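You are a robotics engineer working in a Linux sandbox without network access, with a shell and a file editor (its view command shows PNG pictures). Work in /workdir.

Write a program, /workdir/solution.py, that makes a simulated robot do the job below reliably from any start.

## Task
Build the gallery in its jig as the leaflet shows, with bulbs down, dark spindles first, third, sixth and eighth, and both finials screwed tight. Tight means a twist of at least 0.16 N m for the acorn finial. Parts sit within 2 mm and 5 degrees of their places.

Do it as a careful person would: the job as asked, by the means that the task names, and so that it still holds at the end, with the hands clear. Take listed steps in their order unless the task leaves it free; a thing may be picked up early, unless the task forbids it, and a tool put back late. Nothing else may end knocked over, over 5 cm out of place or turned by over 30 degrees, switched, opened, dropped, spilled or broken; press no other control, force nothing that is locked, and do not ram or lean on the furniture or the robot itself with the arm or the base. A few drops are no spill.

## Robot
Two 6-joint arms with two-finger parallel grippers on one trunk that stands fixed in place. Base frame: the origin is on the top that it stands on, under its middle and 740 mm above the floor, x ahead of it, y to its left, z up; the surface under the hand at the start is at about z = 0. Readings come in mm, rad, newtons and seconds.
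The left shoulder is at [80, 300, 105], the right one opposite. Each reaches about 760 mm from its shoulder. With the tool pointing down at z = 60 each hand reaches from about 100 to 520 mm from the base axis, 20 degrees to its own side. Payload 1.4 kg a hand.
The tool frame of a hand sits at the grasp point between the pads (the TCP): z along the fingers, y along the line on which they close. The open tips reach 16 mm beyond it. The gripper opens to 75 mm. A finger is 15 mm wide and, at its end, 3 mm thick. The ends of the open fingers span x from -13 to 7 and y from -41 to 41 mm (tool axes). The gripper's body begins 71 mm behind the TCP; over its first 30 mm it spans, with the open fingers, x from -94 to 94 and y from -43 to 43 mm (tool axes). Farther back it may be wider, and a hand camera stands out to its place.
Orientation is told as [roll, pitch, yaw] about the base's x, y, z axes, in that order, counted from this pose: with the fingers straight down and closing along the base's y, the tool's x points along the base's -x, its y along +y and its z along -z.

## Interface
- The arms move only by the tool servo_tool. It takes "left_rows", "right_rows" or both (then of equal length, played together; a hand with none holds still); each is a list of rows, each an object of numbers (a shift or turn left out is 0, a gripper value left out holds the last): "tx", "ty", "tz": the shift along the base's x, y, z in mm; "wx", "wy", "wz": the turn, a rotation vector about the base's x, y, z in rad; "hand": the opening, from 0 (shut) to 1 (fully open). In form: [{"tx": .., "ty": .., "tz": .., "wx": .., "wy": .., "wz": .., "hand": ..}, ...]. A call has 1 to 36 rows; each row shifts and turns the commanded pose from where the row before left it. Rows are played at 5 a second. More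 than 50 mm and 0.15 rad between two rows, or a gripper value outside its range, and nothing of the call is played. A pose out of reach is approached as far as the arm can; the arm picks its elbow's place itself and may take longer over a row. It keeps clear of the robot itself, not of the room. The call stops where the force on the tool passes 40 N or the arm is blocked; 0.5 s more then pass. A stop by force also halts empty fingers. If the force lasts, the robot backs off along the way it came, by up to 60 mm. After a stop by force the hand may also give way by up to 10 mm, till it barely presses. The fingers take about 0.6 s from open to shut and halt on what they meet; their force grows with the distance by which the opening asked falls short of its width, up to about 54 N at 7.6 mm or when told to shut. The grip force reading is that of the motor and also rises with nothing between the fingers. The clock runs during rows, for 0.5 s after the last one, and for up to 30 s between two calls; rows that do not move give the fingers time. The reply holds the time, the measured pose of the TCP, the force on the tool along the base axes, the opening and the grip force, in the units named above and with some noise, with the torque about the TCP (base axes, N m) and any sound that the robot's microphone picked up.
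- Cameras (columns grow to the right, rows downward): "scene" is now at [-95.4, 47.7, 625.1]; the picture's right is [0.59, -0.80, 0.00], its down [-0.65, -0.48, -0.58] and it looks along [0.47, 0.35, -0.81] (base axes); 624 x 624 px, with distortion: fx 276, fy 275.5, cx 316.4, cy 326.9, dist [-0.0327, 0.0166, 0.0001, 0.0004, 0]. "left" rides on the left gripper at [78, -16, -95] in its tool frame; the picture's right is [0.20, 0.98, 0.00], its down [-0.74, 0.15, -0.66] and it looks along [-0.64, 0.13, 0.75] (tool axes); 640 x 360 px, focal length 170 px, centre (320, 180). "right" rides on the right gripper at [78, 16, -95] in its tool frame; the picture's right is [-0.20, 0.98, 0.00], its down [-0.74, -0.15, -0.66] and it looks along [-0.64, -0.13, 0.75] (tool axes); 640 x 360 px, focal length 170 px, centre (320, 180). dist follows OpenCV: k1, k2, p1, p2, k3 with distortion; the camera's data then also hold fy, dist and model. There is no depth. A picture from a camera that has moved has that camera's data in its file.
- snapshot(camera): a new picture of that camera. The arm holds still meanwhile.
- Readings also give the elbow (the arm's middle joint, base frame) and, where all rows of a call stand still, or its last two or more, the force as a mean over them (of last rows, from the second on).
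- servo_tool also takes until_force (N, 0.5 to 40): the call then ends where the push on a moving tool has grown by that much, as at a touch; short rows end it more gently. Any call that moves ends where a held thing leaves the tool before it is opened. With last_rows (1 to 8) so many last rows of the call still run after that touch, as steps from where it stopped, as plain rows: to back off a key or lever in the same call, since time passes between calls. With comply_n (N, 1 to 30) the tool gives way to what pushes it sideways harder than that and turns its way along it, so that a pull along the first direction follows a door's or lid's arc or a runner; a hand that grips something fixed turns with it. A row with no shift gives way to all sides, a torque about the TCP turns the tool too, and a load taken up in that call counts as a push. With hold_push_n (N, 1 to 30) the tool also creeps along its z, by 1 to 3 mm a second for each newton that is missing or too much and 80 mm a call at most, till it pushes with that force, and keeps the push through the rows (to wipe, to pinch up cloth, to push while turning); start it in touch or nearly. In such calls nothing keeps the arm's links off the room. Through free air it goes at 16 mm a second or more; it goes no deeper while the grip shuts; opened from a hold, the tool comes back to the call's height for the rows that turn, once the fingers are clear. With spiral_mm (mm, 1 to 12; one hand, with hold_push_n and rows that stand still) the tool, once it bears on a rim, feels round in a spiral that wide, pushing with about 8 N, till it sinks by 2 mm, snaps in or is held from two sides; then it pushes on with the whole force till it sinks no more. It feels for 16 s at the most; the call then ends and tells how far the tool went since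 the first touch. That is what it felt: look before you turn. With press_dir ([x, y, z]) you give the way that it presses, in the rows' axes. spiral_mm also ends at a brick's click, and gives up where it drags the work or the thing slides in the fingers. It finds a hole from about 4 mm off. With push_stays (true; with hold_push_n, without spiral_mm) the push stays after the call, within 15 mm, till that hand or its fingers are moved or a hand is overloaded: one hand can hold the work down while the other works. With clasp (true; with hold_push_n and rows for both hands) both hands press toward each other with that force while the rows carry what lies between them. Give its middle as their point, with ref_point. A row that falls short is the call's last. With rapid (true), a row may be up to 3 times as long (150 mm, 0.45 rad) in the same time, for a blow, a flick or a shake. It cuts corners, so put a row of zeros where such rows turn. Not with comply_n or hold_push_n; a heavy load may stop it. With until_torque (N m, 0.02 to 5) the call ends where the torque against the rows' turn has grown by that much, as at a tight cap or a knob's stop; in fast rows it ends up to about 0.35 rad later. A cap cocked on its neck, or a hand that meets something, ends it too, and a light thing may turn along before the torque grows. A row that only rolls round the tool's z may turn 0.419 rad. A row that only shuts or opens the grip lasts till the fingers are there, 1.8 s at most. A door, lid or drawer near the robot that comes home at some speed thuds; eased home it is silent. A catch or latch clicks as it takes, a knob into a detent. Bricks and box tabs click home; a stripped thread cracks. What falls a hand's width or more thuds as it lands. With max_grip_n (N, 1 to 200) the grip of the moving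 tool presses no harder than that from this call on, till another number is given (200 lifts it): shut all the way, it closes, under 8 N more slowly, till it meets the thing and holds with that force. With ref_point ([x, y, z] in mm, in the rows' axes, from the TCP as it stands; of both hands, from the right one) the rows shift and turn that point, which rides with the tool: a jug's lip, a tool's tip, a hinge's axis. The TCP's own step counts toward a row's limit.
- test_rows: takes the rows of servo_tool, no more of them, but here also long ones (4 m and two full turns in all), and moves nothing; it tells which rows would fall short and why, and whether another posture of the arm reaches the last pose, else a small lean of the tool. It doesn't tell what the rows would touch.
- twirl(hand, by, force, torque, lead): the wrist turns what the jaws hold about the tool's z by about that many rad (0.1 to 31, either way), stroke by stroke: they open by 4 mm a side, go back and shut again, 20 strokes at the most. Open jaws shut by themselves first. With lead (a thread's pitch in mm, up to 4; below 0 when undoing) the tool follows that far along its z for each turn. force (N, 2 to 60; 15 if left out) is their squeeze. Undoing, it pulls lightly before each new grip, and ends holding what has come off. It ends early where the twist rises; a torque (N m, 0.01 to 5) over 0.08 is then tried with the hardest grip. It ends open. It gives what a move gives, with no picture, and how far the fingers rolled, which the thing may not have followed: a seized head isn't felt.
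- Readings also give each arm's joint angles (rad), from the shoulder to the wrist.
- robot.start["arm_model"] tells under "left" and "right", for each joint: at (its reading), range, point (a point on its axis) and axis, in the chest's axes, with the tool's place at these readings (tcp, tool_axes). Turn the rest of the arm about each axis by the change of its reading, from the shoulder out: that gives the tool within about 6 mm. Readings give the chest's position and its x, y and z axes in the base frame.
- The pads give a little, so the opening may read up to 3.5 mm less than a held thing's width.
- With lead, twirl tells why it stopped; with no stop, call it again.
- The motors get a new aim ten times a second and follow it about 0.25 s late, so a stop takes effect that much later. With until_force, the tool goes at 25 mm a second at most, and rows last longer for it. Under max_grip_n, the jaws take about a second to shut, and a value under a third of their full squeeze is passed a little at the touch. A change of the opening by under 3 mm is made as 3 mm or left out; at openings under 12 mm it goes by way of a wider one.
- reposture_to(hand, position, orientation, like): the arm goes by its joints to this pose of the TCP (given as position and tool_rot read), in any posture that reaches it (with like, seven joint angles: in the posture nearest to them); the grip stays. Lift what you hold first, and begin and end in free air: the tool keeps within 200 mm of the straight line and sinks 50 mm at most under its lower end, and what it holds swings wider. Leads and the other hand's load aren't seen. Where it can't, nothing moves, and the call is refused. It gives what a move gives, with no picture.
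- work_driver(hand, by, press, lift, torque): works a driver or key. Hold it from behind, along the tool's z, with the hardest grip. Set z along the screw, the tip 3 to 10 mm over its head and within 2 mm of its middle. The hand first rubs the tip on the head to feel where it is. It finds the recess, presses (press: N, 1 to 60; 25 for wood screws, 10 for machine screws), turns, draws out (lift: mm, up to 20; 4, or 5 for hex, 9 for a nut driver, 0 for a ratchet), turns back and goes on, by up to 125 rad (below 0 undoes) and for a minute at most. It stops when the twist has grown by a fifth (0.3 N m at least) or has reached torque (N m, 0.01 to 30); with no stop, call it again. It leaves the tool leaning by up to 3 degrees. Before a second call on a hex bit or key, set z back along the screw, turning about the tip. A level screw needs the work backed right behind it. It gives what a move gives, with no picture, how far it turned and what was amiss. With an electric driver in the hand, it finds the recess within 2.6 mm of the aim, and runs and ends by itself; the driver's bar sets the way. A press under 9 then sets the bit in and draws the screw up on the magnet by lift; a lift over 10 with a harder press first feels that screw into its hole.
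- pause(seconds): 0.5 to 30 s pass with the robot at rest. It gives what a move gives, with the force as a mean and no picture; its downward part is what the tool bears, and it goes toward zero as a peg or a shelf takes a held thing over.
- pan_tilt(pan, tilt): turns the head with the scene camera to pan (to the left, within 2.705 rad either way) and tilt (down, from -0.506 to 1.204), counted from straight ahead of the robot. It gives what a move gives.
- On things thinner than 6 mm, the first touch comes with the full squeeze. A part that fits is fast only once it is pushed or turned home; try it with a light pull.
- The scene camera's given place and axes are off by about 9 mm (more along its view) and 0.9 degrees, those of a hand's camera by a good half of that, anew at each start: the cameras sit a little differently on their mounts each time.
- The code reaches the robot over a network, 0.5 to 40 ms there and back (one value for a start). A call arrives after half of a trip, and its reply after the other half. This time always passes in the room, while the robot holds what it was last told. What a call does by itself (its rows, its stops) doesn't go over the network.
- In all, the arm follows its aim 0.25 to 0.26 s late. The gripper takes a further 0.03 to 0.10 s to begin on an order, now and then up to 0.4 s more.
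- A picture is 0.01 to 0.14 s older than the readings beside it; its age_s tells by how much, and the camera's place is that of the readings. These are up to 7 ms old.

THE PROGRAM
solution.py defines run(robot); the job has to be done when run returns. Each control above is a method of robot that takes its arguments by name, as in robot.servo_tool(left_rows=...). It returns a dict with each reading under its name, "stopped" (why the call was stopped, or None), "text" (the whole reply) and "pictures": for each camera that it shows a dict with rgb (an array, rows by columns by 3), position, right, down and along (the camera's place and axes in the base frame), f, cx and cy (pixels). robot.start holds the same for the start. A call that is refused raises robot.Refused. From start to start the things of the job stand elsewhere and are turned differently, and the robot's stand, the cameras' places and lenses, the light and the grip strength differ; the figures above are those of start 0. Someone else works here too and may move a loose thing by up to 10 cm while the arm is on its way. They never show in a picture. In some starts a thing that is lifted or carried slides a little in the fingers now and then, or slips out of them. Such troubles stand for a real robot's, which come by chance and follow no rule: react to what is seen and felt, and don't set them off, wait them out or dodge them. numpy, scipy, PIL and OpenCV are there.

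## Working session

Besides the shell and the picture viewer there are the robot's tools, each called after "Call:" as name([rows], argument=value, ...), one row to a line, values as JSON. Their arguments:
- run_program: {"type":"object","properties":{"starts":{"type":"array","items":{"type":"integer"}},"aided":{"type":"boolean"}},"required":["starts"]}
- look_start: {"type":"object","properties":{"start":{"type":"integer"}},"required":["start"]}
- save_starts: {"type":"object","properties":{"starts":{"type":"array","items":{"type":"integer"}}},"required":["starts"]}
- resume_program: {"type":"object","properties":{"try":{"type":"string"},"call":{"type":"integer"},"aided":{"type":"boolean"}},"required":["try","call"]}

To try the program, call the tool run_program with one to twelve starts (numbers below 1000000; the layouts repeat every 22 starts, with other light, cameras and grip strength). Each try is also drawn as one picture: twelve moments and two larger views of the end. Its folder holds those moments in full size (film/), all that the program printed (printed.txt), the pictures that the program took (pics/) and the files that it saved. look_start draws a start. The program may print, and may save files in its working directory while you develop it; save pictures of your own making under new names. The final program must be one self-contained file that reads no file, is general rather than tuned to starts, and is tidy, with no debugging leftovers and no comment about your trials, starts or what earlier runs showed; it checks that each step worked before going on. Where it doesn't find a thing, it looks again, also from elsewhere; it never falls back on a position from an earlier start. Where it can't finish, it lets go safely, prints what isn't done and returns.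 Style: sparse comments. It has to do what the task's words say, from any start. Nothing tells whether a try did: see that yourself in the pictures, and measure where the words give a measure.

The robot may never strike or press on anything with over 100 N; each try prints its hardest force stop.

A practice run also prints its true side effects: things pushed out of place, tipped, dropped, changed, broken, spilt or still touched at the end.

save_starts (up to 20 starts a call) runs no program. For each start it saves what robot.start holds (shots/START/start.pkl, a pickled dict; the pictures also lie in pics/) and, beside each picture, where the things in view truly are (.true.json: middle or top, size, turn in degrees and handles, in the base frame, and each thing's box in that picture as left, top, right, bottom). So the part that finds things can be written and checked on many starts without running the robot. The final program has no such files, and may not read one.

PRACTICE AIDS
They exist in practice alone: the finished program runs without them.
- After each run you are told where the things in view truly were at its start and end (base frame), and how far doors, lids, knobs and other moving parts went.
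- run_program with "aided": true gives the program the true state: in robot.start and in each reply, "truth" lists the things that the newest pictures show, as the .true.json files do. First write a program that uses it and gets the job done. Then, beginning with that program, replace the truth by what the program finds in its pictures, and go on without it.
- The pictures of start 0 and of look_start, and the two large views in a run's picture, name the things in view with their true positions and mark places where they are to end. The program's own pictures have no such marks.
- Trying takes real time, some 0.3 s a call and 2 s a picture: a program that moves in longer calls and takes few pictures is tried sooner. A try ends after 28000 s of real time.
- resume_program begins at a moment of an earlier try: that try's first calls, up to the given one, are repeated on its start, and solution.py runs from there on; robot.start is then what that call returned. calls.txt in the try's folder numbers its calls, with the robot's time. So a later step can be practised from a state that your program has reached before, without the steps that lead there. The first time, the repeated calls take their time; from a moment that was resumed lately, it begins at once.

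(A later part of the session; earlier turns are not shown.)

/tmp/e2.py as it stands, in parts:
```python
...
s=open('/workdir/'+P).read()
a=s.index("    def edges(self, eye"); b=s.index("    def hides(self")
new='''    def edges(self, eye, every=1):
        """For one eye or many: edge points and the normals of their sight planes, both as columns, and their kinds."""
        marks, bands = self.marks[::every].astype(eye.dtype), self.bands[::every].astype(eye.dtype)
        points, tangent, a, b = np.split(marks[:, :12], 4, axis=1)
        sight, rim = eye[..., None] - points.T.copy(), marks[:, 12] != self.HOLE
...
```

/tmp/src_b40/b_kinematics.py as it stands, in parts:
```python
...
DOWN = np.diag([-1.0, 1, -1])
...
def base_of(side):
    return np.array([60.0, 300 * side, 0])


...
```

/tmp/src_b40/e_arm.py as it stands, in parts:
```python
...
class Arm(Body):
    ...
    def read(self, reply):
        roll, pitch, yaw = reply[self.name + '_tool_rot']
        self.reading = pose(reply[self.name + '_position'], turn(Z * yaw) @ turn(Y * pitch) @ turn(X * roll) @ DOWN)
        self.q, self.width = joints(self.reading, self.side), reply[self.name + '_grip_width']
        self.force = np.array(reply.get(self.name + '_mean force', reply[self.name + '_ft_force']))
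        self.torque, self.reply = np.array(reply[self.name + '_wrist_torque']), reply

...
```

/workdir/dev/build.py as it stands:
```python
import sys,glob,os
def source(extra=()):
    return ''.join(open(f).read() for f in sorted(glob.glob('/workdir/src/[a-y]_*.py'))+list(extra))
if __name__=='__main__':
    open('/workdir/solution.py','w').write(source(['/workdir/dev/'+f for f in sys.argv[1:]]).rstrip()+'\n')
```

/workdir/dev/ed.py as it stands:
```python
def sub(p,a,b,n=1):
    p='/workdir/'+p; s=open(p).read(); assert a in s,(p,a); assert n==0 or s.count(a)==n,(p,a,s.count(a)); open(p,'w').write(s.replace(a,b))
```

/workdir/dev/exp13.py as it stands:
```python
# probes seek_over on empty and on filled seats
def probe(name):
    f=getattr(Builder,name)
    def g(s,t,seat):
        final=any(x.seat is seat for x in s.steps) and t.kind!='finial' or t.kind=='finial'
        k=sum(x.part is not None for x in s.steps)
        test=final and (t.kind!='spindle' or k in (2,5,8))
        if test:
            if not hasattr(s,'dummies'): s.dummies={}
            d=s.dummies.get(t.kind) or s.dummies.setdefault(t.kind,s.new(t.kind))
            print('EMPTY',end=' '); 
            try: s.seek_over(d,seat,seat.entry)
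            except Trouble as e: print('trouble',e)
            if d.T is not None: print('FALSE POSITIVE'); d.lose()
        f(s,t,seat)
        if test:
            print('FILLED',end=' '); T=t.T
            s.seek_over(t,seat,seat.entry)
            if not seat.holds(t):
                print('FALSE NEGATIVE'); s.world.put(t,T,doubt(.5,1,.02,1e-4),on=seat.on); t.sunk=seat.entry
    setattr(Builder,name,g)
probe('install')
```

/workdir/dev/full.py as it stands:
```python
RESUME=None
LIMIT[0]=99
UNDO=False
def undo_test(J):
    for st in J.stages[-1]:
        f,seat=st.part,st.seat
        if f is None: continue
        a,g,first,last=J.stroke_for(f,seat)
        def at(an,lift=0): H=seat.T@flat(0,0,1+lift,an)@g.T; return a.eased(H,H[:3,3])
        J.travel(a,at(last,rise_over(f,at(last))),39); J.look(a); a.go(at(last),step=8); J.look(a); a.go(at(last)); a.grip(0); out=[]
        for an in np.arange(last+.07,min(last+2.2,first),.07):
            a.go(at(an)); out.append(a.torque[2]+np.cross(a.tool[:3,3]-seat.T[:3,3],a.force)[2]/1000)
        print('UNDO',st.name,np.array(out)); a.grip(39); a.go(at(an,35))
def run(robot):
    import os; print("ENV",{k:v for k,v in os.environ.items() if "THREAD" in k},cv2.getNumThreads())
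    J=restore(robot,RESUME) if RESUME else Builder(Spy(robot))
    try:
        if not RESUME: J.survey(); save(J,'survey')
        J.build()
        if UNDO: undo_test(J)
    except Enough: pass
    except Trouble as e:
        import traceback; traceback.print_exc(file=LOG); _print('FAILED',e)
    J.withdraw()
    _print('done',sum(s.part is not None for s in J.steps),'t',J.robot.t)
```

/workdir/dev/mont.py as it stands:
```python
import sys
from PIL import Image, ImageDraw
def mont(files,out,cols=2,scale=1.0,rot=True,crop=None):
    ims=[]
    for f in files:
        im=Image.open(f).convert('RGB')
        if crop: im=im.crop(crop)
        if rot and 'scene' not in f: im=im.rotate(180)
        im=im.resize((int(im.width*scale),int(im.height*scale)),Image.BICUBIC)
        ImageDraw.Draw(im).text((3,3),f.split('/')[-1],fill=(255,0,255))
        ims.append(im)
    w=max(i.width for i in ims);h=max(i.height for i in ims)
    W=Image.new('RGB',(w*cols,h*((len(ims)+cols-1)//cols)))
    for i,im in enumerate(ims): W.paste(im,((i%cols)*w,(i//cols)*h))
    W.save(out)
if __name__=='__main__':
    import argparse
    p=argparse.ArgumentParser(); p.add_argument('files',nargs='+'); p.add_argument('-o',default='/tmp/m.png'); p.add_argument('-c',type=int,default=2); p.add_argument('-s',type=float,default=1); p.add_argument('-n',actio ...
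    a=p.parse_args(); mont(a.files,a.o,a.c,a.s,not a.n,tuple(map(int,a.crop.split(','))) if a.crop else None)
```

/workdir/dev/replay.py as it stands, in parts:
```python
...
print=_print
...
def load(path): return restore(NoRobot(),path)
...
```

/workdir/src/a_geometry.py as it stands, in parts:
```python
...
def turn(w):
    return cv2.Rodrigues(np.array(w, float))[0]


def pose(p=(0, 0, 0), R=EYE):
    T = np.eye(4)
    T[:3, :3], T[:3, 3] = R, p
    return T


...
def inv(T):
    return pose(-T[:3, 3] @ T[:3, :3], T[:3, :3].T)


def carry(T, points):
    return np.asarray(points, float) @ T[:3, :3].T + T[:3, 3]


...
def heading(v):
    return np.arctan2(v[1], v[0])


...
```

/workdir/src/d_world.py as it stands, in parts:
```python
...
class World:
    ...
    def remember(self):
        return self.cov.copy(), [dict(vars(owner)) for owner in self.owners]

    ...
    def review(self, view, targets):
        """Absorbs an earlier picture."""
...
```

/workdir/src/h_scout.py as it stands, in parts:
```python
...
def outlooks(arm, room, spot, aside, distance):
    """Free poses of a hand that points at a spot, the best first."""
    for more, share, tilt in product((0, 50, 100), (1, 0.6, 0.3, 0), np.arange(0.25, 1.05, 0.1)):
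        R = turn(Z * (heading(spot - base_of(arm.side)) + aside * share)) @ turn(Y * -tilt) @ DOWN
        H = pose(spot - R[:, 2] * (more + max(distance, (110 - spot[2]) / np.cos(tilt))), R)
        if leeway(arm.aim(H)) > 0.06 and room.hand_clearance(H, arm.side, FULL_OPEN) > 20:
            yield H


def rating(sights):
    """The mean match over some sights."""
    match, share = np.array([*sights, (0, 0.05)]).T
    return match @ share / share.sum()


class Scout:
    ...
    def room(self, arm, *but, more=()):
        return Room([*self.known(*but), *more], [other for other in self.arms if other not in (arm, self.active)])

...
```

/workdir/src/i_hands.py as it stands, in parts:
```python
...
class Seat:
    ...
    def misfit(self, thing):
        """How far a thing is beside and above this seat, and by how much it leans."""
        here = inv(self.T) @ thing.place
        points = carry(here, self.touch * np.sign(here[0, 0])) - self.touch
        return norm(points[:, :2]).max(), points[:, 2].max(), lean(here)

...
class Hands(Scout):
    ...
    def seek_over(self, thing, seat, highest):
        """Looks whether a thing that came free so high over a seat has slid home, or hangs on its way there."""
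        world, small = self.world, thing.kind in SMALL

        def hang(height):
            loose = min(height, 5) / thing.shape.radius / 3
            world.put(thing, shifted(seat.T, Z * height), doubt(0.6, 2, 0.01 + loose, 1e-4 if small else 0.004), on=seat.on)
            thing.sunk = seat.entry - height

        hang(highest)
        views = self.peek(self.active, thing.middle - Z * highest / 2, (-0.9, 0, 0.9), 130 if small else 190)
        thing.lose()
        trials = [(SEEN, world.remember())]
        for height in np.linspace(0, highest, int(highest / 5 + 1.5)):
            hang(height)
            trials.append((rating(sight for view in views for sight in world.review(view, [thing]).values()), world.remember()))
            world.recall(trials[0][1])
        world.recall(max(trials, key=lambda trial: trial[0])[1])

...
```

```bash
cd /workdir && grep -v "^  also" runs/042_start315/log.txt | cut -c1-200 | head -90; python dev/mont.py $(ls runs/042_start315/ov*.jpg | head -6) -c 3 -s 0.9 -o /tmp/m1.png
```

```text
  look 1 [339] t596 [ 0.2 -0.4 -0.2  0.8  2.6 -1.1] ji99 fo79 po66 po84 st94 sp98 sp95 sp98 sp97 sp92 sp90 sp92 sp94 le65 bo100 
  look 2 [341] t598 [-0.  -0.  -0.   0.4  0.  -0.4] ji97 fo80 po68 po86 st94 sp98 sp94 sp97 sp97 sp94 sp93 sp95 sp94 le67 bo100 
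  look 3 [343] t600 [-1.3  1.5  0.1 -5.6  0.4  1.8] ji97 fo81 to97 po77 po81 fi98 st91 sp94 sp93 sp96 sp94 sp95 sp89 sp89 sp93 le82 bo89 
SEEKOVER post highest 76 views 3 28 34 42 37 36 45 44 44 44 40 41 45 56 80 81 83 -> [ 0.52 76.36  0.19]
PLAN post [219. 214. 152.] lean 11 left tilt 20 cost 0.2 z [ 0.34 -0.26 -0.9 ] yz -0.18 direct 0.2s
  look 4 [346] t605 [ 0.9 -0.8 -0.   1.8  1.9 -0.5] ji97 fo90 to89 po89 po73 fi66 st95 sp97 sp97 sp93 sp93 sp93 sp95 sp90 sp84 le74 bo100 
  look 5 [348] t607 [ 0.2  0.  -0.1 -0.7 -0.2  1.6] ji94 fo89 po71 st93 sp95 sp92 sp95 sp97 sp94 sp95 sp94 sp92 le71 bo93 
  look 6 [356] t616 [ 0.6 -0.3 -0.5  1.7  2.1 -2.6] ji96 fo88 *po75 st99 sp90 sp98 sp91 le86 [-0.   0.3 -0.4  4.8  5.2 -1.8]
  look 7 [358] t617 [ 0.  -0.3 -0.  -0.7  0.8 -2.7] ji96 fo89 *po80 st98 sp92 sp93 sp94 le100 [ 0.   0.  -0.   0.6  0.2 -0.2]
    press [364] to z 191.1 miss [ -2.   -1.4  -2.6 -19.9  -0.4  -2.7] F [2. 1. 2.] w 21.2
    press [365] to z 184.9 miss [ -1.8  -1.5  -2.  -19.7  -0.3  -2.4] F [2. 0. 1.] w 21.2
    press [366] to z 179.2 miss [ -1.9  -1.4  -1.7 -19.7  -0.4  -2.2] F [2. 1. 2.] w 21.2
    press [367] to z 174.0 miss [ -2.   -1.4  -2.4 -17.9   0.2  -2. ] F [2. 0. 2.] w 21.2
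    press [368] to z 167.9 miss [ -2.1  -0.9  -2.3 -16.2  -1.   -2.1] F [-1.  1. -0.] w 21.2
    press [369] to z 161.9 miss [ -1.4  -1.2  -2.2 -14.4  -0.3  -2. ] F [3. 0. 3.] w 21.2
    press [370] to z 156.1 miss [ -1.7  -1.4  -2.2 -13.5  -2.2  -3. ] F [2. 1. 2.] w 21.2
    press [371] to z 150.3 miss [ -1.7  -1.   -1.6 -12.    3.8  -3.9] F [ 1. -0.  2.] w 21.2
    press [372] to z 145.1 miss [ -1.7  -0.6  -1.5 -12.5   4.4  -0.1] F [ 1. -1.  2.] w 21.2
    press [373] to z 139.9 miss [ -1.9  -1.   -2.1 -12.9   3.2  -3.6] F [ 2. -0.  2.] w 21.2
    press [374] to z 134.2 miss [ -1.8  -1.1  -1.5 -12.    1.3  -2.7] F [ 2. -0.  1.] w 21.2
    press [375] to z 129.1 miss [ -1.5  -0.8  -1.7 -12.5   4.3  -1.7] F [ 1. -0.  1.] w 21.2
    press [376] to z 123.7 miss [ -2.   -1.4  -2.  -14.3  -1.1  -2.9] F [ 1. -1.  1.] w 21.2
    press [377] to z 118.2 miss [ -1.8  -1.1  -1.4 -12.5  -0.3  -1.9] F [ 2. -1.  2.] w 21.2
    press [378] to z 113.1 miss [ -1.9  -1.2  -0.5 -11.6   2.3  -3.6] F [1. 0. 2.] w 21.2
    press [379] to z 110.6 miss [-1.9 -0.8 -0.6 -5.7 -0.2 -4.6] F [ 0. -1.  6.] w 21.2
    press [380] to z 106.4 miss [ -1.6  -1.4   2.3 -19.7  -7.3   0.5] F [-1.  2. 17.] w 21.2
    press [381] to z 113.0 miss [ -1.1  -1.1  -2.5 -18.6  -3.8   0.6] F [-1.  0. -2.] w 21.2
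  look 8 [382] t641 [-0.1 -0.4  0.1  0.8  0.9 -1.1] ji92 fo85 *po51 st98 sp55 sp87 sp92 sp90 le91 [-0. -0.  0. -0. -0. -0.]
    press [383] to z 106.9 miss [ -2.3  -1.1   1.6 -17.6  -2.7   1.3] F [-2.  2. 16.] w 21.2
    press [384] to z 112.3 miss [ -1.5  -1.9  -2.6 -17.9  -3.1  -0.7] F [-2.  1.  0.] w 21.2
  look 9 [387] t647 [-0.2  0.5 -0.1  2.2 -0.1  4.1] ji95 fo73 po77 st99 sp76 sp83 sp90 sp84 le96 
LETGO post left 1.7 [0.18 0.2  0.02] match 0.77
CHECKPOINT end post 1 call 387 t 647
  look 10 [390] t652 [ 0.8  0.4 -0.2  1.6 -2.1  0.4] ji95 fo89 to96 po97 fi86 fi100 sp84 sp88 sp98 sp87 sp98 sp95 sp86 le82 bo90 
INSPECT fl 0.3 0.7 | s1 0.3 -0.5 | s2 0.5 -0.4 | s3 0.2 -0.5 | s4 0.5 -0.5 | s5 0.4 -0.5 | s6 0.2 -0.4 | s7 0.3 -0.4 | s8 0.3 -0.3 | e1 0.2 0.2 | e2 0.6 0.6 | tl - | f1 - | f2 -
PLAN top rail [213. 630.  17.] lean 0 left tilt 10 cost 0.0 z [ 0.17  0.   -0.98] yz -0.00 direct 0.0s
  look 11 [393] t657 [-0.6  0.1 -0.3 -0.3  0.7  2.1] ji75 to87 po46 fi93 le29 bo83 
  look 12 [396] t659 [ 0.4  0.  -0.2 -0.1 -0.2 -0.4] ji66 to82 po57 fi85 le36 bo87 
  look 13 [406] t673 [-0.   0.   0.2  1.  -2.   0. ] ji97 *to95 fi81 le65 bo100 [-0.  -0.9  0.4 -9.3 -5.1 -6.3]
  look 14 [408] t674 [ 0.   0.2 -0.1  0.4  0.   1.2] ji99 *to99 fi83 le67 bo100 [-0.1 -0.1 -0.2 -2.1  2.3 -0.8]
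    press [415] to z 148.5 miss [-1.  -0.8 -0.9 12.7 -5.3  3.4] F [1. 1. 2.] w 29.5
    press [416] to z 143.4 miss [-0.9 -1.5 -1.9 11.  -2.2  1.8] F [2. 2. 1.] w 29.5
    press [417] to z 137.3 miss [-0.9 -1.3 -1.5 10.8 -2.   1.8] F [2. 2. 1.] w 29.5
    press [418] to z 131.6 miss [-0.7 -1.1 -2.3 10.8 -2.   3.8] F [-1.  0.  1.] w 29.5
    press [419] to z 125.1 miss [-1.3 -0.9 -0.3 14.5 -5.1  3.1] F [ 2.  1. 10.] w 29.5
    press [420] to z 123.0 miss [-1.5 -1.   1.3 14.5 -7.   4.9] F [-0.  1. 18.] w 29.5
    press [421] to z 127.6 miss [-0.6 -0.6 -2.3 14.8 -5.6  5.1] F [-2. -0. -3.] w 29.5
  look 15 [424] t688 [ 0.   0.1  0.1  0.3 -1.2  0.7] ji100 fo77 to93 fi90 le70 bo100 
LETGO top rail left -0.4 [0.32 0.78 0.  ] match 0.93
CHECKPOINT top rail call 424 t 688
```

View /tmp/m1.png

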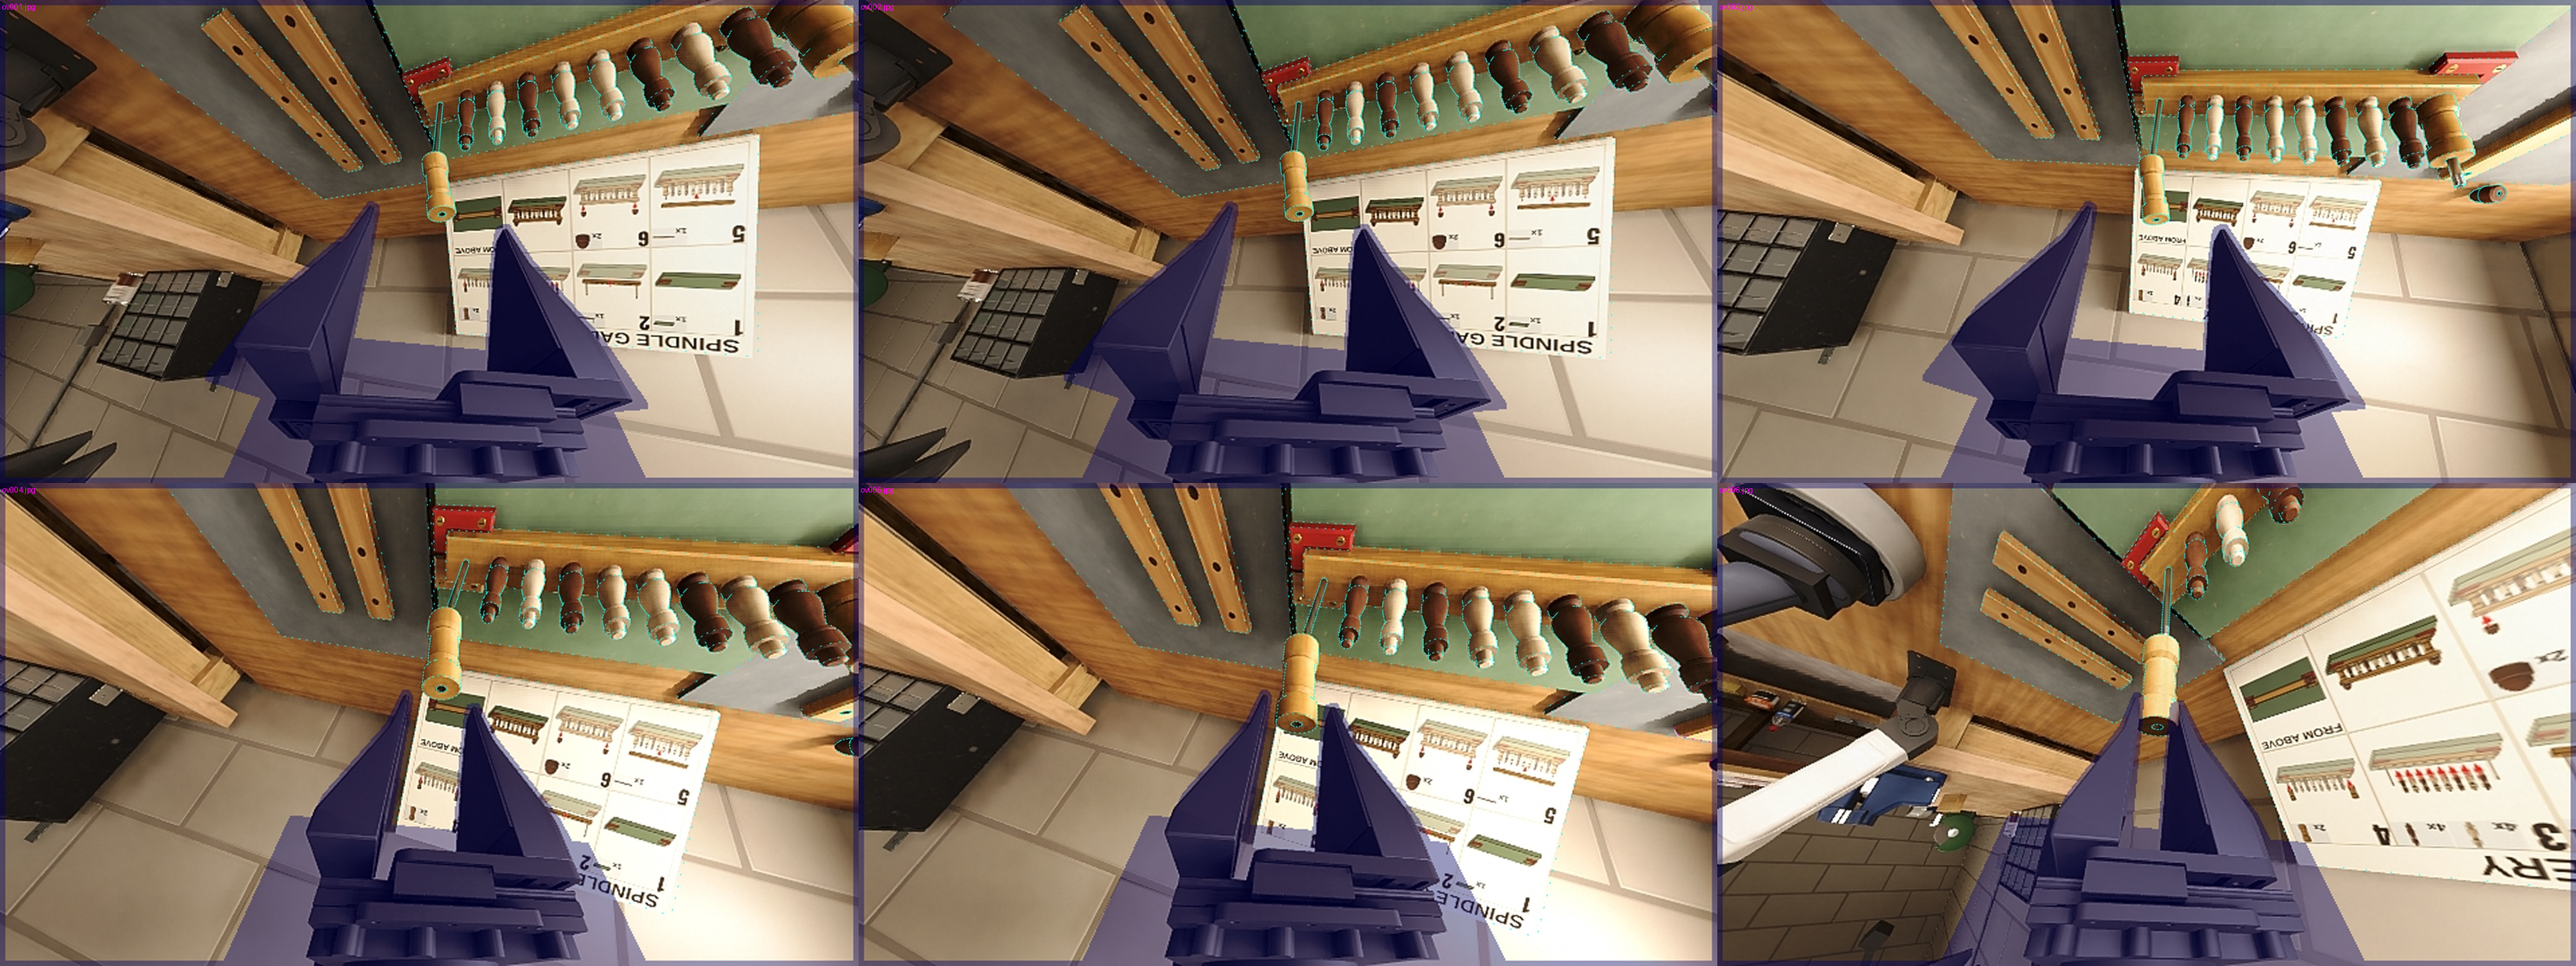

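```bash
cd /workdir && python - <<'E'
exec(open('dev/ed.py').read())
sub('src/i_hands.py',"loose = min(height, 5) / thing.shape.radius / 3","loose = min(height, 5) / thing.shape.radius / 2")
E
python dev/build.py devlib.py exp_base.py full.py exp13.py
```

```text
(no output)
```

Call:
run_program(starts=[46,55,101,120])

```text
start 46: the program ran to its end; ended at 1437 s after 1059 calls; force stops 0; side effects: none; picture: runs/043_start46/film.png
truly, at the start (base frame, mm): gallery jig middle [389.0, 101.0, 18.0], turned 169.0 degrees; gallery foot rail middle [385.0, 300.0, 62.0], turned 0.0 degrees; gallery top rail middle [385.0, 375.0, 17.0], turned 0.0 degrees; end post middle [176.0, 456.0, 30.0], turned -148.0 degrees; end post middle [310.0, 575.0, 11.0], turned -171.0 degrees; dark spindle middle [276.0, -150.0, 51.0], turned -90.0 degrees; dark spindle middle [331.0, -150.0, 51.0], turned -90.0 degrees; dark spindle middle [386.0, -151.0, 51.0], turned -90.0 degrees; dark spindle middle [441.0, -151.0, 51.0], turned -90.0 degrees; pale spindle middle [275.0, -225.0, 51.0], turned -90.0 degrees; pale spindle middle [330.0, -225.0, 51.0], turned -90.0 degrees; pale spindle middle [385.0, -226.0, 51.0], turned -90.0 degrees; pale spindle middle [440.0, -226.0, 51.0], turned -90.0 degrees; acorn finial middle [584.0, 519.0, 12.0], turned -111.0 degrees; right gallery parts board middle [375.0, -226.0, 11.0], turned -90.0 degrees; left gallery parts board middle [385.0, 395.0, 5.0], turned -90.0 degrees
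truly, at the end (base frame, mm): gallery jig middle [389.0, 101.0, 18.0], turned 169.0 degrees; gallery foot rail middle [389.0, 101.0, 79.0], turned -11.0 degrees; gallery top rail middle [389.0, 101.0, 114.0], turned -11.0 degrees; end post middle [514.0, 77.0, 76.0], turned 132.0 degrees; end post middle [265.0, 126.0, 76.0], turned -17.0 degrees; dark spindle middle [485.0, 82.0, 76.0], turned -58.0 degrees; dark spindle middle [430.0, 93.0, 76.0], turned -60.0 degrees; dark spindle middle [348.0, 110.0, 76.0], turned -68.0 degrees; dark spindle middle [293.0, 121.0, 76.0], turned -143.0 degrees; pale spindle middle [458.0, 87.0, 76.0], turned -42.0 degrees; pale spindle middle [403.0, 98.0, 76.0], turned -69.0 degrees; pale spindle middle [375.0, 104.0, 76.0], turned -74.0 degrees; pale spindle middle [321.0, 115.0, 76.0], turned -80.0 degrees; acorn finial middle [265.0, 126.0, 138.0], turned 42.0 degrees; acorn finial middle [514.0, 76.0, 138.0], turned 162.0 degrees; left gallery parts board middle [385.0, 395.0, 5.0], turned -90.0 degrees
done 14 t 1437.3

start 55: the program ran to its end; ended at 1374 s after 1028 calls; force stops 0; side effects: none; picture: runs/043_start55/film.png
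truly, at the start (base frame, mm): gallery jig middle [355.0, 321.0, 18.0], turned 1.0 degrees; gallery foot rail middle [318.0, 516.0, 62.0], turned 0.0 degrees; gallery top rail middle [318.0, 591.0, 17.0], turned 0.0 degrees; end post middle [187.0, 736.0, 39.0], turned 29.0 degrees; end post middle [350.0, 642.0, 39.0], turned -174.0 degrees; dark spindle middle [239.0, 88.0, 51.0], turned -91.0 degrees; dark spindle middle [294.0, 87.0, 51.0], turned -91.0 degrees; dark spindle middle [349.0, 86.0, 51.0], turned -91.0 degrees; dark spindle middle [404.0, 85.0, 51.0], turned -91.0 degrees; pale spindle middle [238.0, 13.0, 51.0], turned -91.0 degrees; pale spindle middle [293.0, 12.0, 51.0], turned -91.0 degrees; pale spindle middle [348.0, 11.0, 51.0], turned -91.0 degrees; pale spindle middle [403.0, 10.0, 51.0], turned -91.0 degrees; acorn finial middle [381.0, 696.0, 25.0], turned -54.0 degrees; acorn finial middle [453.0, 648.0, 25.0], turned -85.0 degrees; gallery leaflet middle [630.0, 303.0, 133.0], turned -90.0 degrees
truly, at the end (base frame, mm): gallery jig middle [356.0, 321.0, 18.0], turned 1.0 degrees; gallery foot rail middle [356.0, 321.0, 79.0], turned 1.0 degrees; gallery top rail middle [356.0, 322.0, 114.0], turned 1.0 degrees; end post middle [230.0, 319.0, 76.0], turned -7.0 degrees; end post middle [483.0, 324.0, 76.0], turned 138.0 degrees; dark spindle middle [454.0, 323.0, 76.0], turned -44.0 degrees; dark spindle middle [398.0, 322.0, 76.0], turned -44.0 degrees; dark spindle middle [314.0, 320.0, 76.0], turned -43.0 degrees; dark spindle middle [258.0, 319.0, 76.0], turned -42.0 degrees; pale spindle middle [426.0, 323.0, 76.0], turned -28.0 degrees; pale spindle middle [370.0, 322.0, 76.0], turned -29.0 degrees; pale spindle middle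 [342.0, 321.0, 76.0], turned -42.0 degrees; pale spindle middle [286.0, 320.0, 76.0], turned -33.0 degrees; acorn finial middle [483.0, 324.0, 138.0], turned 92.0 degrees; acorn finial middle [229.0, 319.0, 138.0], turned 102.0 degrees; left gallery parts board middle [317.0, 611.0, 5.0], turned -90.0 degrees
truly, parts that move: vice jaw slides from 0 (shut) to 80 (open) mm: -0 at the start, -0 to -0 on the way, -0 at the end; vice screw bar turns from 0 (shut) to 200 (open) degrees: -0 at the start, -0 to -0 on the way, -0 at the end
done 14 t 1373.6

start 101: the program ran to its end; ended at 1323 s after 967 calls; force stops 0; side effects: none; picture: runs/043_start101/film.png
truly, at the start (base frame, mm): gallery jig middle [335.0, 330.0, 18.0], turned -90.0 degrees; gallery foot rail middle [335.0, 550.0, 62.0], turned 0.0 degrees; gallery top rail middle [384.0, 638.0, 17.0], turned 177.0 degrees; end post middle [245.0, 750.0, 39.0], turned 179.0 degrees; end post middle [347.0, 697.0, 39.0], turned -173.0 degrees; dark spindle middle [235.0, 90.0, 51.0], turned -90.0 degrees; dark spindle middle [290.0, 90.0, 51.0], turned -90.0 degrees; dark spindle middle [345.0, 90.0, 51.0], turned -90.0 degrees; dark spindle middle [400.0, 90.0, 51.0], turned -90.0 degrees; pale spindle middle [235.0, 15.0, 51.0], turned -90.0 degrees; pale spindle middle [290.0, 15.0, 51.0], turned -90.0 degrees; pale spindle middle [345.0, 15.0, 51.0], turned -90.0 degrees; pale spindle middle [400.0, 15.0, 51.0], turned -90.0 degrees; acorn finial middle [439.0, 734.0, 25.0], turned 87.0 degrees; acorn finial middle [490.0, 764.0, 25.0], turned 111.0 degrees; gallery leaflet middle [625.0, 330.0, 133.0], turned -90.0 degrees
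truly, at the end (base frame, mm): gallery jig middle [335.0, 330.0, 18.0], turned -90.0 degrees; gallery foot rail middle [335.0, 330.0, 79.0], turned 90.0 degrees; gallery top rail middle [335.0, 330.0, 114.0], turned -90.0 degrees; end post middle [335.0, 203.0, 76.0], turned 55.0 degrees; end post middle [335.0, 457.0, 76.0], turned -176.0 degrees; dark spindle middle [335.0, 428.0, 76.0], turned -69.0 degrees; dark spindle middle [335.0, 372.0, 76.0], turned -36.0 degrees; dark spindle middle [335.0, 288.0, 76.0], turned -53.0 degrees; dark spindle middle [335.0, 232.0, 76.0], turned -79.0 degrees; pale spindle middle [335.0, 400.0, 76.0], turned 61.0 degrees; pale spindle middle [335.0, 344.0, 76.0], turned -45.0 degrees; pale spindle middle [335.0, 316.0, 76.0], turned -40.0 degrees; pale spindle middle [335.0, 260.0, 76.0], turned -44.0 degrees; acorn finial middle [335.0, 457.0, 138.0], turned -79.0 degrees; acorn finial middle [335.0, 203.0, 138.0], turned -103.0 degrees; left gallery parts board middle [335.0, 645.0, 5.0], turned -90.0 degrees
truly, parts that move: vice jaw slides from 0 (shut) to 80 (open) mm: -0 at the start, -0 to -0 on the way, -0 at the end; vice screw bar turns from 0 (shut) to 200 (open) degrees: -0 at the start, -0 to -0 on the way, -0 at the end
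done 12 t 1323.4

start 120: the program ran to its end; ended at 1571 s after 1175 calls; force stops 0; side effects: none; picture: runs/043_start120/film.png
truly, at the start (base frame, mm): gallery jig middle [335.0, 330.0, 18.0], turned -90.0 degrees; gallery foot rail middle [335.0, 550.0, 62.0], turned 0.0 degrees; gallery top rail middle [335.0, 625.0, 17.0], turned 0.0 degrees; end post middle [129.0, 681.0, 11.0], turned 91.0 degrees; end post middle [292.0, 755.0, 39.0], turned -150.0 degrees; dark spindle middle [235.0, 90.0, 51.0], turned -90.0 degrees; dark spindle middle [290.0, 90.0, 51.0], turned -90.0 degrees; dark spindle middle [345.0, 90.0, 51.0], turned -90.0 degrees; dark spindle middle [400.0, 90.0, 51.0], turned -90.0 degrees; pale spindle middle [235.0, 15.0, 51.0], turned -90.0 degrees; pale spindle middle [290.0, 15.0, 51.0], turned -90.0 degrees; pale spindle middle [345.0, 15.0, 51.0], turned -90.0 degrees; pale spindle middle [400.0, 15.0, 51.0], turned -90.0 degrees; acorn finial middle [417.0, 730.0, 25.0], turned -121.0 degrees; acorn finial middle [488.0, 749.0, 25.0], turned -172.0 degrees; gallery leaflet middle [619.0, 334.0, 133.0], turned -91.0 degrees
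truly, at the end (base frame, mm): gallery jig middle [335.0, 330.0, 18.0], turned -90.0 degrees; gallery foot rail middle [335.0, 330.0, 79.0], turned 90.0 degrees; gallery top rail middle [335.0, 331.0, 114.0], turned 90.0 degrees; end post middle [335.0, 457.0, 76.0], turned 172.0 degrees; end post middle [335.0, 204.0, 76.0], turned 97.0 degrees; dark spindle middle [335.0, 428.0, 76.0], turned 46.0 degrees; dark spindle middle [335.0, 372.0, 76.0], turned -29.0 degrees; dark spindle middle [335.0, 288.0, 76.0], turned -58.0 degrees; dark spindle middle [335.0, 233.0, 76.0], turned -67.0 degrees; pale spindle middle [335.0, 400.0, 76.0], turned -14.0 degrees; pale spindle middle [335.0, 344.0, 76.0], turned -36.0 degrees; pale spindle middle [335.0, 316.0, 76.0], turned -37.0 degrees; pale spindle middle [335.0, 260.0, 76.0], turned -43.0 degrees; acorn finial middle [335.0, 457.0, 138.0], turned 74.0 degrees; acorn finial middle [335.0, 203.0, 138.0], turned -23.0 degrees; left gallery parts board middle [335.0, 645.0, 5.0], turned -90.0 degrees
truly, parts that move: vice screw bar turns from 0 (shut) to 200 (open) degrees: -0 at the start, -0 to -0 on the way, -0 at the end; vice jaw slides from 0 (shut) to 80 (open) mm: -0 at the start, -0 to -0 on the way, -0 at the end
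done 14 t 1571.2
```

```bash
cd /workdir; for r in 46 55 101 120; do echo "== $r"; grep "SEEKOVER\|FALSE\|Trying\|INSPECT\|trouble" runs/043_start$r/log.txt | cut -c1-220; grep -n "^EMPTY\|^FILLED" runs/043_start$r/log.txt | wc -l; done
```

```text
== 46
SEEKOVER foot rail highest 9 views 3 20 19 22 -> lost
SEEKOVER foot rail highest 9 views 3 91 88 89 -> [ 0.67 -0.01  0.  ]
SEEKOVER spindle highest 9 views 3 38 43 44 -> lost
SEEKOVER spindle highest 9 views 3 89 89 87 -> [0.19 0.5  0.  ]
SEEKOVER spindle highest 9 views 3 29 45 42 -> lost
SEEKOVER spindle highest 9 views 3 84 84 86 -> [0.28 1.62 0.01]
SEEKOVER spindle highest 9 views 3 35 47 52 -> lost
SEEKOVER spindle highest 9 views 3 86 85 85 -> [0.68 0.11 0.01]
SEEKOVER post highest 86 views 3 46 55 53 49 51 45 46 44 50 50 44 48 38 39 37 36 30 29 -> lost
SEEKOVER post highest 86 views 3 82 81 83 56 67 43 49 55 49 47 46 43 43 41 38 39 28 38 -> [0.22 1.74 0.01]
SEEKOVER post highest 86 views 3 29 44 42 50 47 46 47 47 44 44 43 48 42 36 42 34 32 34 -> lost
SEEKOVER post highest 86 views 3 82 84 84 84 74 66 49 47 49 52 48 43 43 44 43 37 36 31 -> [0.19 3.02 0.03]
FALSE NEGATIVE
INSPECT fl 0.6 -0.4 | s1 0.5 0.5 | s2 0.4 0.5 | s3 0.7 0.5 | s4 0.4 0.6 | s5 0.2 0.6 | s6 0.6 0.5 | s7 0.2 0.7 | s8 0.8 0.3 | e1 0.7 0.6 | e2 0.4 0.2 | tl - | f1 - | f2 -
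SEEKOVER top rail highest 26 views 3 47 50 44 41 39 43 -> lost
SEEKOVER top rail highest 26 views 3 78 82 81 51 58 40 -> [1.07 1.9  0.07]
SEEKOVER finial highest 4 views 3 38 46 -> lost
SEEKOVER finial highest 4 views 3 77 81 -> [0.32 1.16 0.04]
SEEKOVER finial highest 4 views 3 37 34 -> lost
SEEKOVER finial highest 4 views 3 80 85 -> [0.7  1.44 0.07]
INSPECT fl 0.6 -0.4 | s1 0.5 0.6 | s2 0.4 0.5 | s3 0.7 0.5 | s4 0.3 0.6 | s5 0.2 0.6 | s6 0.6 0.5 | s7 0.2 0.7 | s8 0.6 0.5 | e1 0.4 1.1 | e2 0.7 1.3 | tl 0.9 0.7 | f1 0.4 0.5 | f2 0.5 1.0
18
== 55
SEEKOVER foot rail highest 9 views 3 23 24 23 -> lost
SEEKOVER foot rail highest 9 views 3 95 95 95 -> [0.49 1.47 0.01]
SEEKOVER spindle highest 9 views 3 33 45 46 -> lost
SEEKOVER spindle highest 9 views 3 90 91 91 -> [0.29 0.07 0.01]
SEEKOVER spindle highest 9 views 3 38 45 47 -> lost
SEEKOVER spindle highest 9 views 3 87 88 87 -> [0.38 0.16 0.01]
SEEKOVER spindle highest 9 views 3 50 49 54 -> lost
SEEKOVER spindle highest 9 views 3 87 87 86 -> [0.36 0.45 0.01]
SEEKOVER post highest 86 views 3 50 49 48 49 47 45 42 44 42 44 46 44 38 34 38 37 38 41 -> lost
SEEKOVER post highest 86 views 3 86 84 84 79 55 56 53 53 58 59 56 52 46 39 42 38 39 37 -> [ 0.34 -0.67  0.  ]
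EMPTY SEEKOVER post highest 86 views 0 0 0 0 0 0 0 0 0 0 0 0 0 0 0 0 0 0 0 -> lost
FILLED SEEKOVER post highest 86 views 0 0 0 0 0 0 0 0 0 0 0 0 0 0 0 0 0 0 0 -> lost
FALSE NEGATIVE
INSPECT fl 0.2 0.1 | s1 0.8 0.4 | s2 0.5 0.4 | s3 0.9 0.3 | s4 0.4 0.3 | s5 0.5 0.3 | s6 0.6 0.3 | s7 0.4 0.3 | s8 0.3 0.1 | e1 1.1 0.2 | e2 0.7 0.2 | tl - | f1 - | f2 -
SEEKOVER top rail highest 26 views 3 35 30 32 31 34 32 -> lost
SEEKOVER top rail highest 26 views 3 76 78 77 69 46 37 -> [0.46 2.75 0.05]
FALSE NEGATIVE
SEEKOVER finial highest 4 views 3 48 48 -> lost
SEEKOVER finial highest 4 views 3 84 85 -> [0.9  1.2  0.05]
EMPTY SEEKOVER finial highest 4 views 0 0 0 -> lost
FILLED SEEKOVER finial highest 4 views 0 0 0 -> lost
FALSE NEGATIVE
INSPECT fl 0.2 0.0 | s1 0.7 0.5 | s2 0.4 0.5 | s3 0.7 0.4 | s4 0.5 0.4 | s5 0.6 0.4 | s6 0.6 0.4 | s7 0.5 0.4 | s8 0.5 0.2 | e1 1.0 1.0 | e2 0.9 1.0 | tl 1.2 -0.5 | f1 1.0 0.9 | f2 1.3 1.9
18
== 101
SEEKOVER foot rail highest 9 views 3 17 20 22 -> lost
SEEKOVER foot rail highest 9 views 3 87 87 84 -> [ 0.5  -0.64  0.01]
SEEKOVER spindle highest 9 views 3 26 42 38 -> lost
SEEKOVER spindle highest 9 views 3 81 81 80 -> [ 0.18 -0.29  0.01]
SEEKOVER spindle highest 9 views 3 15 42 37 -> lost
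SEEKOVER spindle highest 9 views 3 86 85 85 -> [ 0.26 -0.66  0.01]
SEEKOVER spindle highest 9 views 3 28 40 43 -> lost
SEEKOVER spindle highest 9 views 3 76 78 76 -> [0.21 0.56 0.01]
SEEKOVER post highest 86 views 3 35 40 43 47 45 35 33 30 26 27 22 29 25 21 23 27 23 24 -> lost
SEEKOVER post highest 86 views 3 75 74 76 72 44 60 52 43 46 50 48 46 39 36 30 26 26 23 -> [0.52 2.96 0.02]
FALSE NEGATIVE
SEEKOVER post highest 86 views 3 46 50 49 40 48 47 45 37 39 37 36 33 21 21 22 24 24 21 -> lost
SEEKOVER post highest 86 views 3 77 79 77 77 58 65 56 50 46 43 43 39 40 32 32 30 23 26 -> [0.2  1.24 0.02]
INSPECT fl 0.3 -0.3 | s1 0.1 0.2 | s2 0.3 0.2 | s3 0.5 0.1 | s4 0.4 0.1 | s5 0.6 -0.0 | s6 0.5 -0.0 | s7 0.5 0.1 | s8 0.6 0.1 | e1 0.8 0.8 | e2 0.6 1.1 | tl - | f1 - | f2 -
SEEKOVER top rail highest 26 views 3 53 51 51 41 25 26 -> lost
SEEKOVER top rail highest 26 views 3 74 87 85 66 54 56 -> [0.36 1.83 0.08]
SEEKOVER finial highest 4 views 3 26 27 -> lost
SEEKOVER finial highest 4 views 3 82 86 -> [0.54 0.53 0.12]
FALSE NEGATIVE
SEEKOVER finial highest 4 views 3 19 22 -> lost
SEEKOVER finial highest 4 views 3 83 83 -> [ 0.25 -0.88  0.01]
INSPECT fl 0.3 -0.4 | s1 0.2 0.3 | s2 0.3 0.3 | s3 0.5 0.2 | s4 0.3 0.2 | s5 0.6 0.1 | s6 0.6 0.2 | s7 0.5 0.2 | s8 0.5 0.4 | e1 0.8 0.8 | e2 0.3 1.5 | tl - | f1 - | f2 0.7 0.2
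18
== 120
SEEKOVER foot rail highest 9 views 3 18 17 18 -> lost
SEEKOVER foot rail highest 9 views 3 81 78 78 -> [ 0.48 -0.38  0.01]
SEEKOVER spindle highest 9 views 3 21 37 39 -> lost
SEEKOVER spindle highest 9 views 3 84 84 82 -> [ 0.36 -0.29  0.01]
SEEKOVER spindle highest 9 views 3 14 37 32 -> lost
SEEKOVER spindle highest 9 views 3 79 81 80 -> [0.47 0.06 0.02]
SEEKOVER spindle highest 9 views 3 26 40 38 -> lost
SEEKOVER spindle highest 9 views 3 79 76 76 -> [ 0.14 -1.58  0.01]
SEEKOVER post highest 86 views 3 41 37 40 39 36 32 31 25 30 24 25 28 27 26 17 25 28 27 -> lost
SEEKOVER post highest 86 views 3 73 73 73 69 61 56 45 42 39 39 43 42 33 31 29 32 30 28 -> [0.57 1.23 0.03]
SEEKOVER post highest 86 views 3 44 44 47 48 43 41 42 33 37 34 29 29 21 22 24 21 25 28 -> lost
SEEKOVER post highest 86 views 3 73 72 75 74 67 57 49 39 38 39 36 37 34 27 29 22 22 24 -> [0.22 3.02 0.03]
FALSE NEGATIVE
INSPECT fl 0.2 -0.3 | s1 0.6 -0.5 | s2 0.1 0.0 | s3 0.4 -0.3 | s4 0.0 -0.1 | s5 0.3 -0.1 | s6 0.1 -0.3 | s7 0.3 -0.1 | s8 0.1 -0.2 | e1 0.1 1.1 | e2 1.0 0.4 | tl - | f1 - | f2 -
SEEKOVER top rail highest 26 views 3 44 46 44 15 14 18 -> lost
SEEKOVER top rail highest 26 views 3 62 57 45 36 18 20 -> [0.02 0.   0.  ]
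SEEKOVER finial highest 4 views 3 26 24 -> lost
Trying again: the finial is not where it was.
Trying again: the finial does not go in.
SEEKOVER finial highest 4 views 3 76 76 -> [0.23 1.3  0.02]
SEEKOVER finial highest 4 views 3 21 25 -> lost
SEEKOVER finial highest 4 views 3 72 64 -> [0.1 0.3 0. ]
INSPECT fl 0.2 -0.4 | s1 0.2 -0.1 | s2 0.1 0.1 | s3 0.4 -0.2 | s4 0.1 -0.1 | s5 0.3 -0.0 | s6 0.1 -0.3 | s7 0.3 -0.1 | s8 0.2 -0.1 | e1 0.3 1.4 | e2 1.0 0.1 | tl 1.1 -0.2 | f1 0.4 0.2 | f2 0.3 1.0
18
```

```bash
cd /workdir && python - <<'E'
exec(open('dev/ed.py').read())
sub('src/i_hands.py',"""            trials.append((rating(sight for view in views for sight in world.review(view, [thing]).values()), world.remember()))
""","""            score = rating(sight for view in views for sight in world.review(view, [thing]).values())
            if height == 0 or seat.misfit(thing)[1] > 4:
                trials.append((score - 0.05 * (height > 0), world.remember()))
""")
sub('src/h_scout.py','''    """Free poses of a hand that points at a spot, the best first."""
    for more, share, tilt in product((0, 50, 100), (1, 0.6, 0.3, 0), np.arange(0.25, 1.05, 0.1)):
        R = turn(Z * (heading(spot - base_of(arm.side)) + aside * share)) @ turn(Y * -tilt) @ DOWN
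        H = pose(spot - R[:, 2] * (more + max(distance, (110 - spot[2]) / np.cos(tilt))), R)
''','''    """Free poses of a hand that points at a spot, or else beyond it, the best first."""
    bearing = heading(spot - base_of(arm.side))
    for beyond, more, share, tilt in product((0, 50, 100), (0, 50, 100), (1, 0.6, 0.3, 0), np.arange(0.25, 1.05, 0.1)):
        R, aim = turn(Z * (bearing + aside * share)) @ turn(Y * -tilt) @ DOWN, spot + turn(Z * bearing) @ X * beyond
        H = pose(aim - R[:, 2] * (more + max(distance, (110 - spot[2]) / np.cos(tilt))), R)
''')
E
cat > /tmp/t.py <<'E'
exec(open('/workdir/dev/replay.py').read())
for name,stage in (('spindle_1',2),('spindle_8',2),('top_rail',4)):
    J=load('/workdir/runs/043_start55/%s.pkl'%name); a=J.active
    for st in J.stages[stage]:
        for h in (0,43):
            spot=carry(st.seat.T,Z*(30+h))
            for aside in (-.9,0,.9):
                H=next(outlooks(a,J.room(a),spot,aside,130),None)
                if H is None: print(name,st.name,spot.round(),aside,None); continue
                C=H@a.mount; v=carry(inv(C),np.array([spot-Z*40,spot+Z*40])); print(name,st.name,spot.round(),aside,H[:3,3].round(),(170*v[:,:2]/v[:,2:]).round().tolist(),v[:,2].round())
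E
python /tmp/t.py
```

```text
spindle_1 end post 1 [466. 318.  76.] -0.9 [429. 360. 193.] [[3.0, -88.0], [-3.0, -42.0]] [238. 206.]
spindle_1 end post 1 [466. 318.  76.] 0 [434. 316. 202.] [[2.0, -83.0], [-1.0, -47.0]] [245. 199.]
spindle_1 end post 1 [466. 318.  76.] 0.9 [433. 272. 193.] [[3.0, -88.0], [-3.0, -42.0]] [238. 206.]
spindle_1 end post 1 [466. 317. 119.] -0.9 [415. 377. 222.] [[4.0, -93.0], [-4.0, -39.0]] [231. 214.]
spindle_1 end post 1 [466. 317. 119.] 0 [422. 315. 241.] [[2.0, -86.0], [-2.0, -44.0]] [242. 203.]
spindle_1 end post 1 [466. 317. 119.] 0.9 [420. 254. 222.] [[4.0, -93.0], [-4.0, -39.0]] [231. 214.]
spindle_1 end post 2 [212. 315.  76.] -0.9 [168. 311. 198.] [[2.0, -86.0], [-2.0, -44.0]] [242. 203.]
spindle_1 end post 2 [212. 315.  76.] 0 [168. 311. 198.] [[2.0, -86.0], [-2.0, -44.0]] [242. 203.]
spindle_1 end post 2 [212. 315.  76.] 0.9 [159. 295. 193.] [[3.0, -88.0], [-3.0, -42.0]] [238. 206.]
spindle_1 end post 2 [212. 315. 119.] -0.9 [206. 330. 236.] [[-0.0, -127.0], [-8.0, -75.0]] [193. 161.]
spindle_1 end post 2 [212. 315. 119.] 0 [206. 314. 236.] [[12.0, -126.0], [6.0, -74.0]] [193. 161.]
spindle_1 end post 2 [212. 315. 119.] 0.9 [209. 300. 236.] [[22.0, -121.0], [19.0, -69.0]] [196. 164.]
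spindle_8 end post 1 [466. 318.  75.] -0.9 [429. 361. 192.] [[3.0, -88.0], [-3.0, -42.0]] [238. 206.]
spindle_8 end post 1 [466. 318.  75.] 0 [434. 316. 201.] [[2.0, -83.0], [-1.0, -47.0]] [245. 199.]
spindle_8 end post 1 [466. 318.  75.] 0.9 [433. 272. 192.] [[3.0, -88.0], [-3.0, -42.0]] [238. 206.]
spindle_8 end post 1 [466. 317. 118.] -0.9 [415. 377. 222.] [[4.0, -93.0], [-4.0, -39.0]] [231. 214.]
spindle_8 end post 1 [466. 317. 118.] 0 [422. 316. 240.] [[2.0, -86.0], [-2.0, -44.0]] [242. 203.]
spindle_8 end post 1 [466. 317. 118.] 0.9 [420. 254. 222.] [[4.0, -93.0], [-4.0, -39.0]] [231. 214.]
spindle_8 end post 2 [212. 316.  75.] -0.9 [168. 311. 197.] [[2.0, -86.0], [-2.0, -44.0]] [242. 203.]
spindle_8 end post 2 [212. 316.  75.] 0 [168. 311. 197.] [[2.0, -86.0], [-2.0, -44.0]] [242. 203.]
spindle_8 end post 2 [212. 316.  75.] 0.9 [160. 295. 192.] [[3.0, -88.0], [-3.0, -42.0]] [238. 206.]
spindle_8 end post 2 [212. 315. 118.] -0.9 [206. 330. 235.] [[-0.0, -127.0], [-8.0, -75.0]] [193. 161.]
spindle_8 end post 2 [212. 315. 118.] 0 [206. 315. 235.] [[12.0, -126.0], [6.0, -74.0]] [193. 161.]
spindle_8 end post 2 [212. 315. 118.] 0.9 [209. 300. 235.] [[22.0, -121.0], [19.0, -69.0]] [196. 164.]
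top_rail finial 1 [212. 315. 151.] -0.9 [184. 312. 255.] [[13.0, -127.0], [4.0, -60.0]] [182. 165.]
top_rail finial 1 [212. 315. 151.] 0 [184. 312. 255.] [[13.0, -127.0], [4.0, -60.0]] [182. 165.]
top_rail finial 1 [212. 315. 151.] 0.9 [184. 312. 255.] [[13.0, -127.0], [4.0, -60.0]] [182. 165.]
top_rail finial 1 [212. 315. 194.] -0.9 [224. 340. 289.] [[-8.0, -185.0], [-24.0, -87.0]] [128. 119.]
top_rail finial 1 [212. 315. 194.] 0 [233. 317. 298.] [[27.0, -185.0], [17.0, -99.0]] [134. 117.]
top_rail finial 1 [212. 315. 194.] 0.9 [229. 293. 289.] [[58.0, -165.0], [47.0, -71.0]] [135. 126.]
top_rail finial 2 [466. 317. 151.] -0.9 [402. 391. 237.] [[5.0, -97.0], [-4.0, -37.0]] [223. 221.]
top_rail finial 2 [466. 317. 151.] 0 [410. 315. 268.] [[3.0, -88.0], [-3.0, -42.0]] [238. 206.]
top_rail finial 2 [466. 317. 151.] 0.9 [409. 238. 237.] [[5.0, -97.0], [-4.0, -37.0]] [223. 221.]
top_rail finial 2 [466. 317. 194.] -0.9 [397. 355. 298.] [[4.0, -93.0], [-4.0, -39.0]] [231. 214.]
top_rail finial 2 [466. 317. 194.] 0 [398. 314. 305.] [[3.0, -91.0], [-3.0, -40.0]] [234. 210.]
top_rail finial 2 [466. 317. 194.] 0.9 [400. 274. 298.] [[4.0, -93.0], [-4.0, -39.0]] [231. 214.]
```

```bash
cd /workdir && python dev/build.py devlib.py exp_base.py full.py exp13.py && df -h /workdir | tail -1 && du -sh runs
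```

```text
/dev/vda        252G   15G   67G  18% /
12G	runs
```

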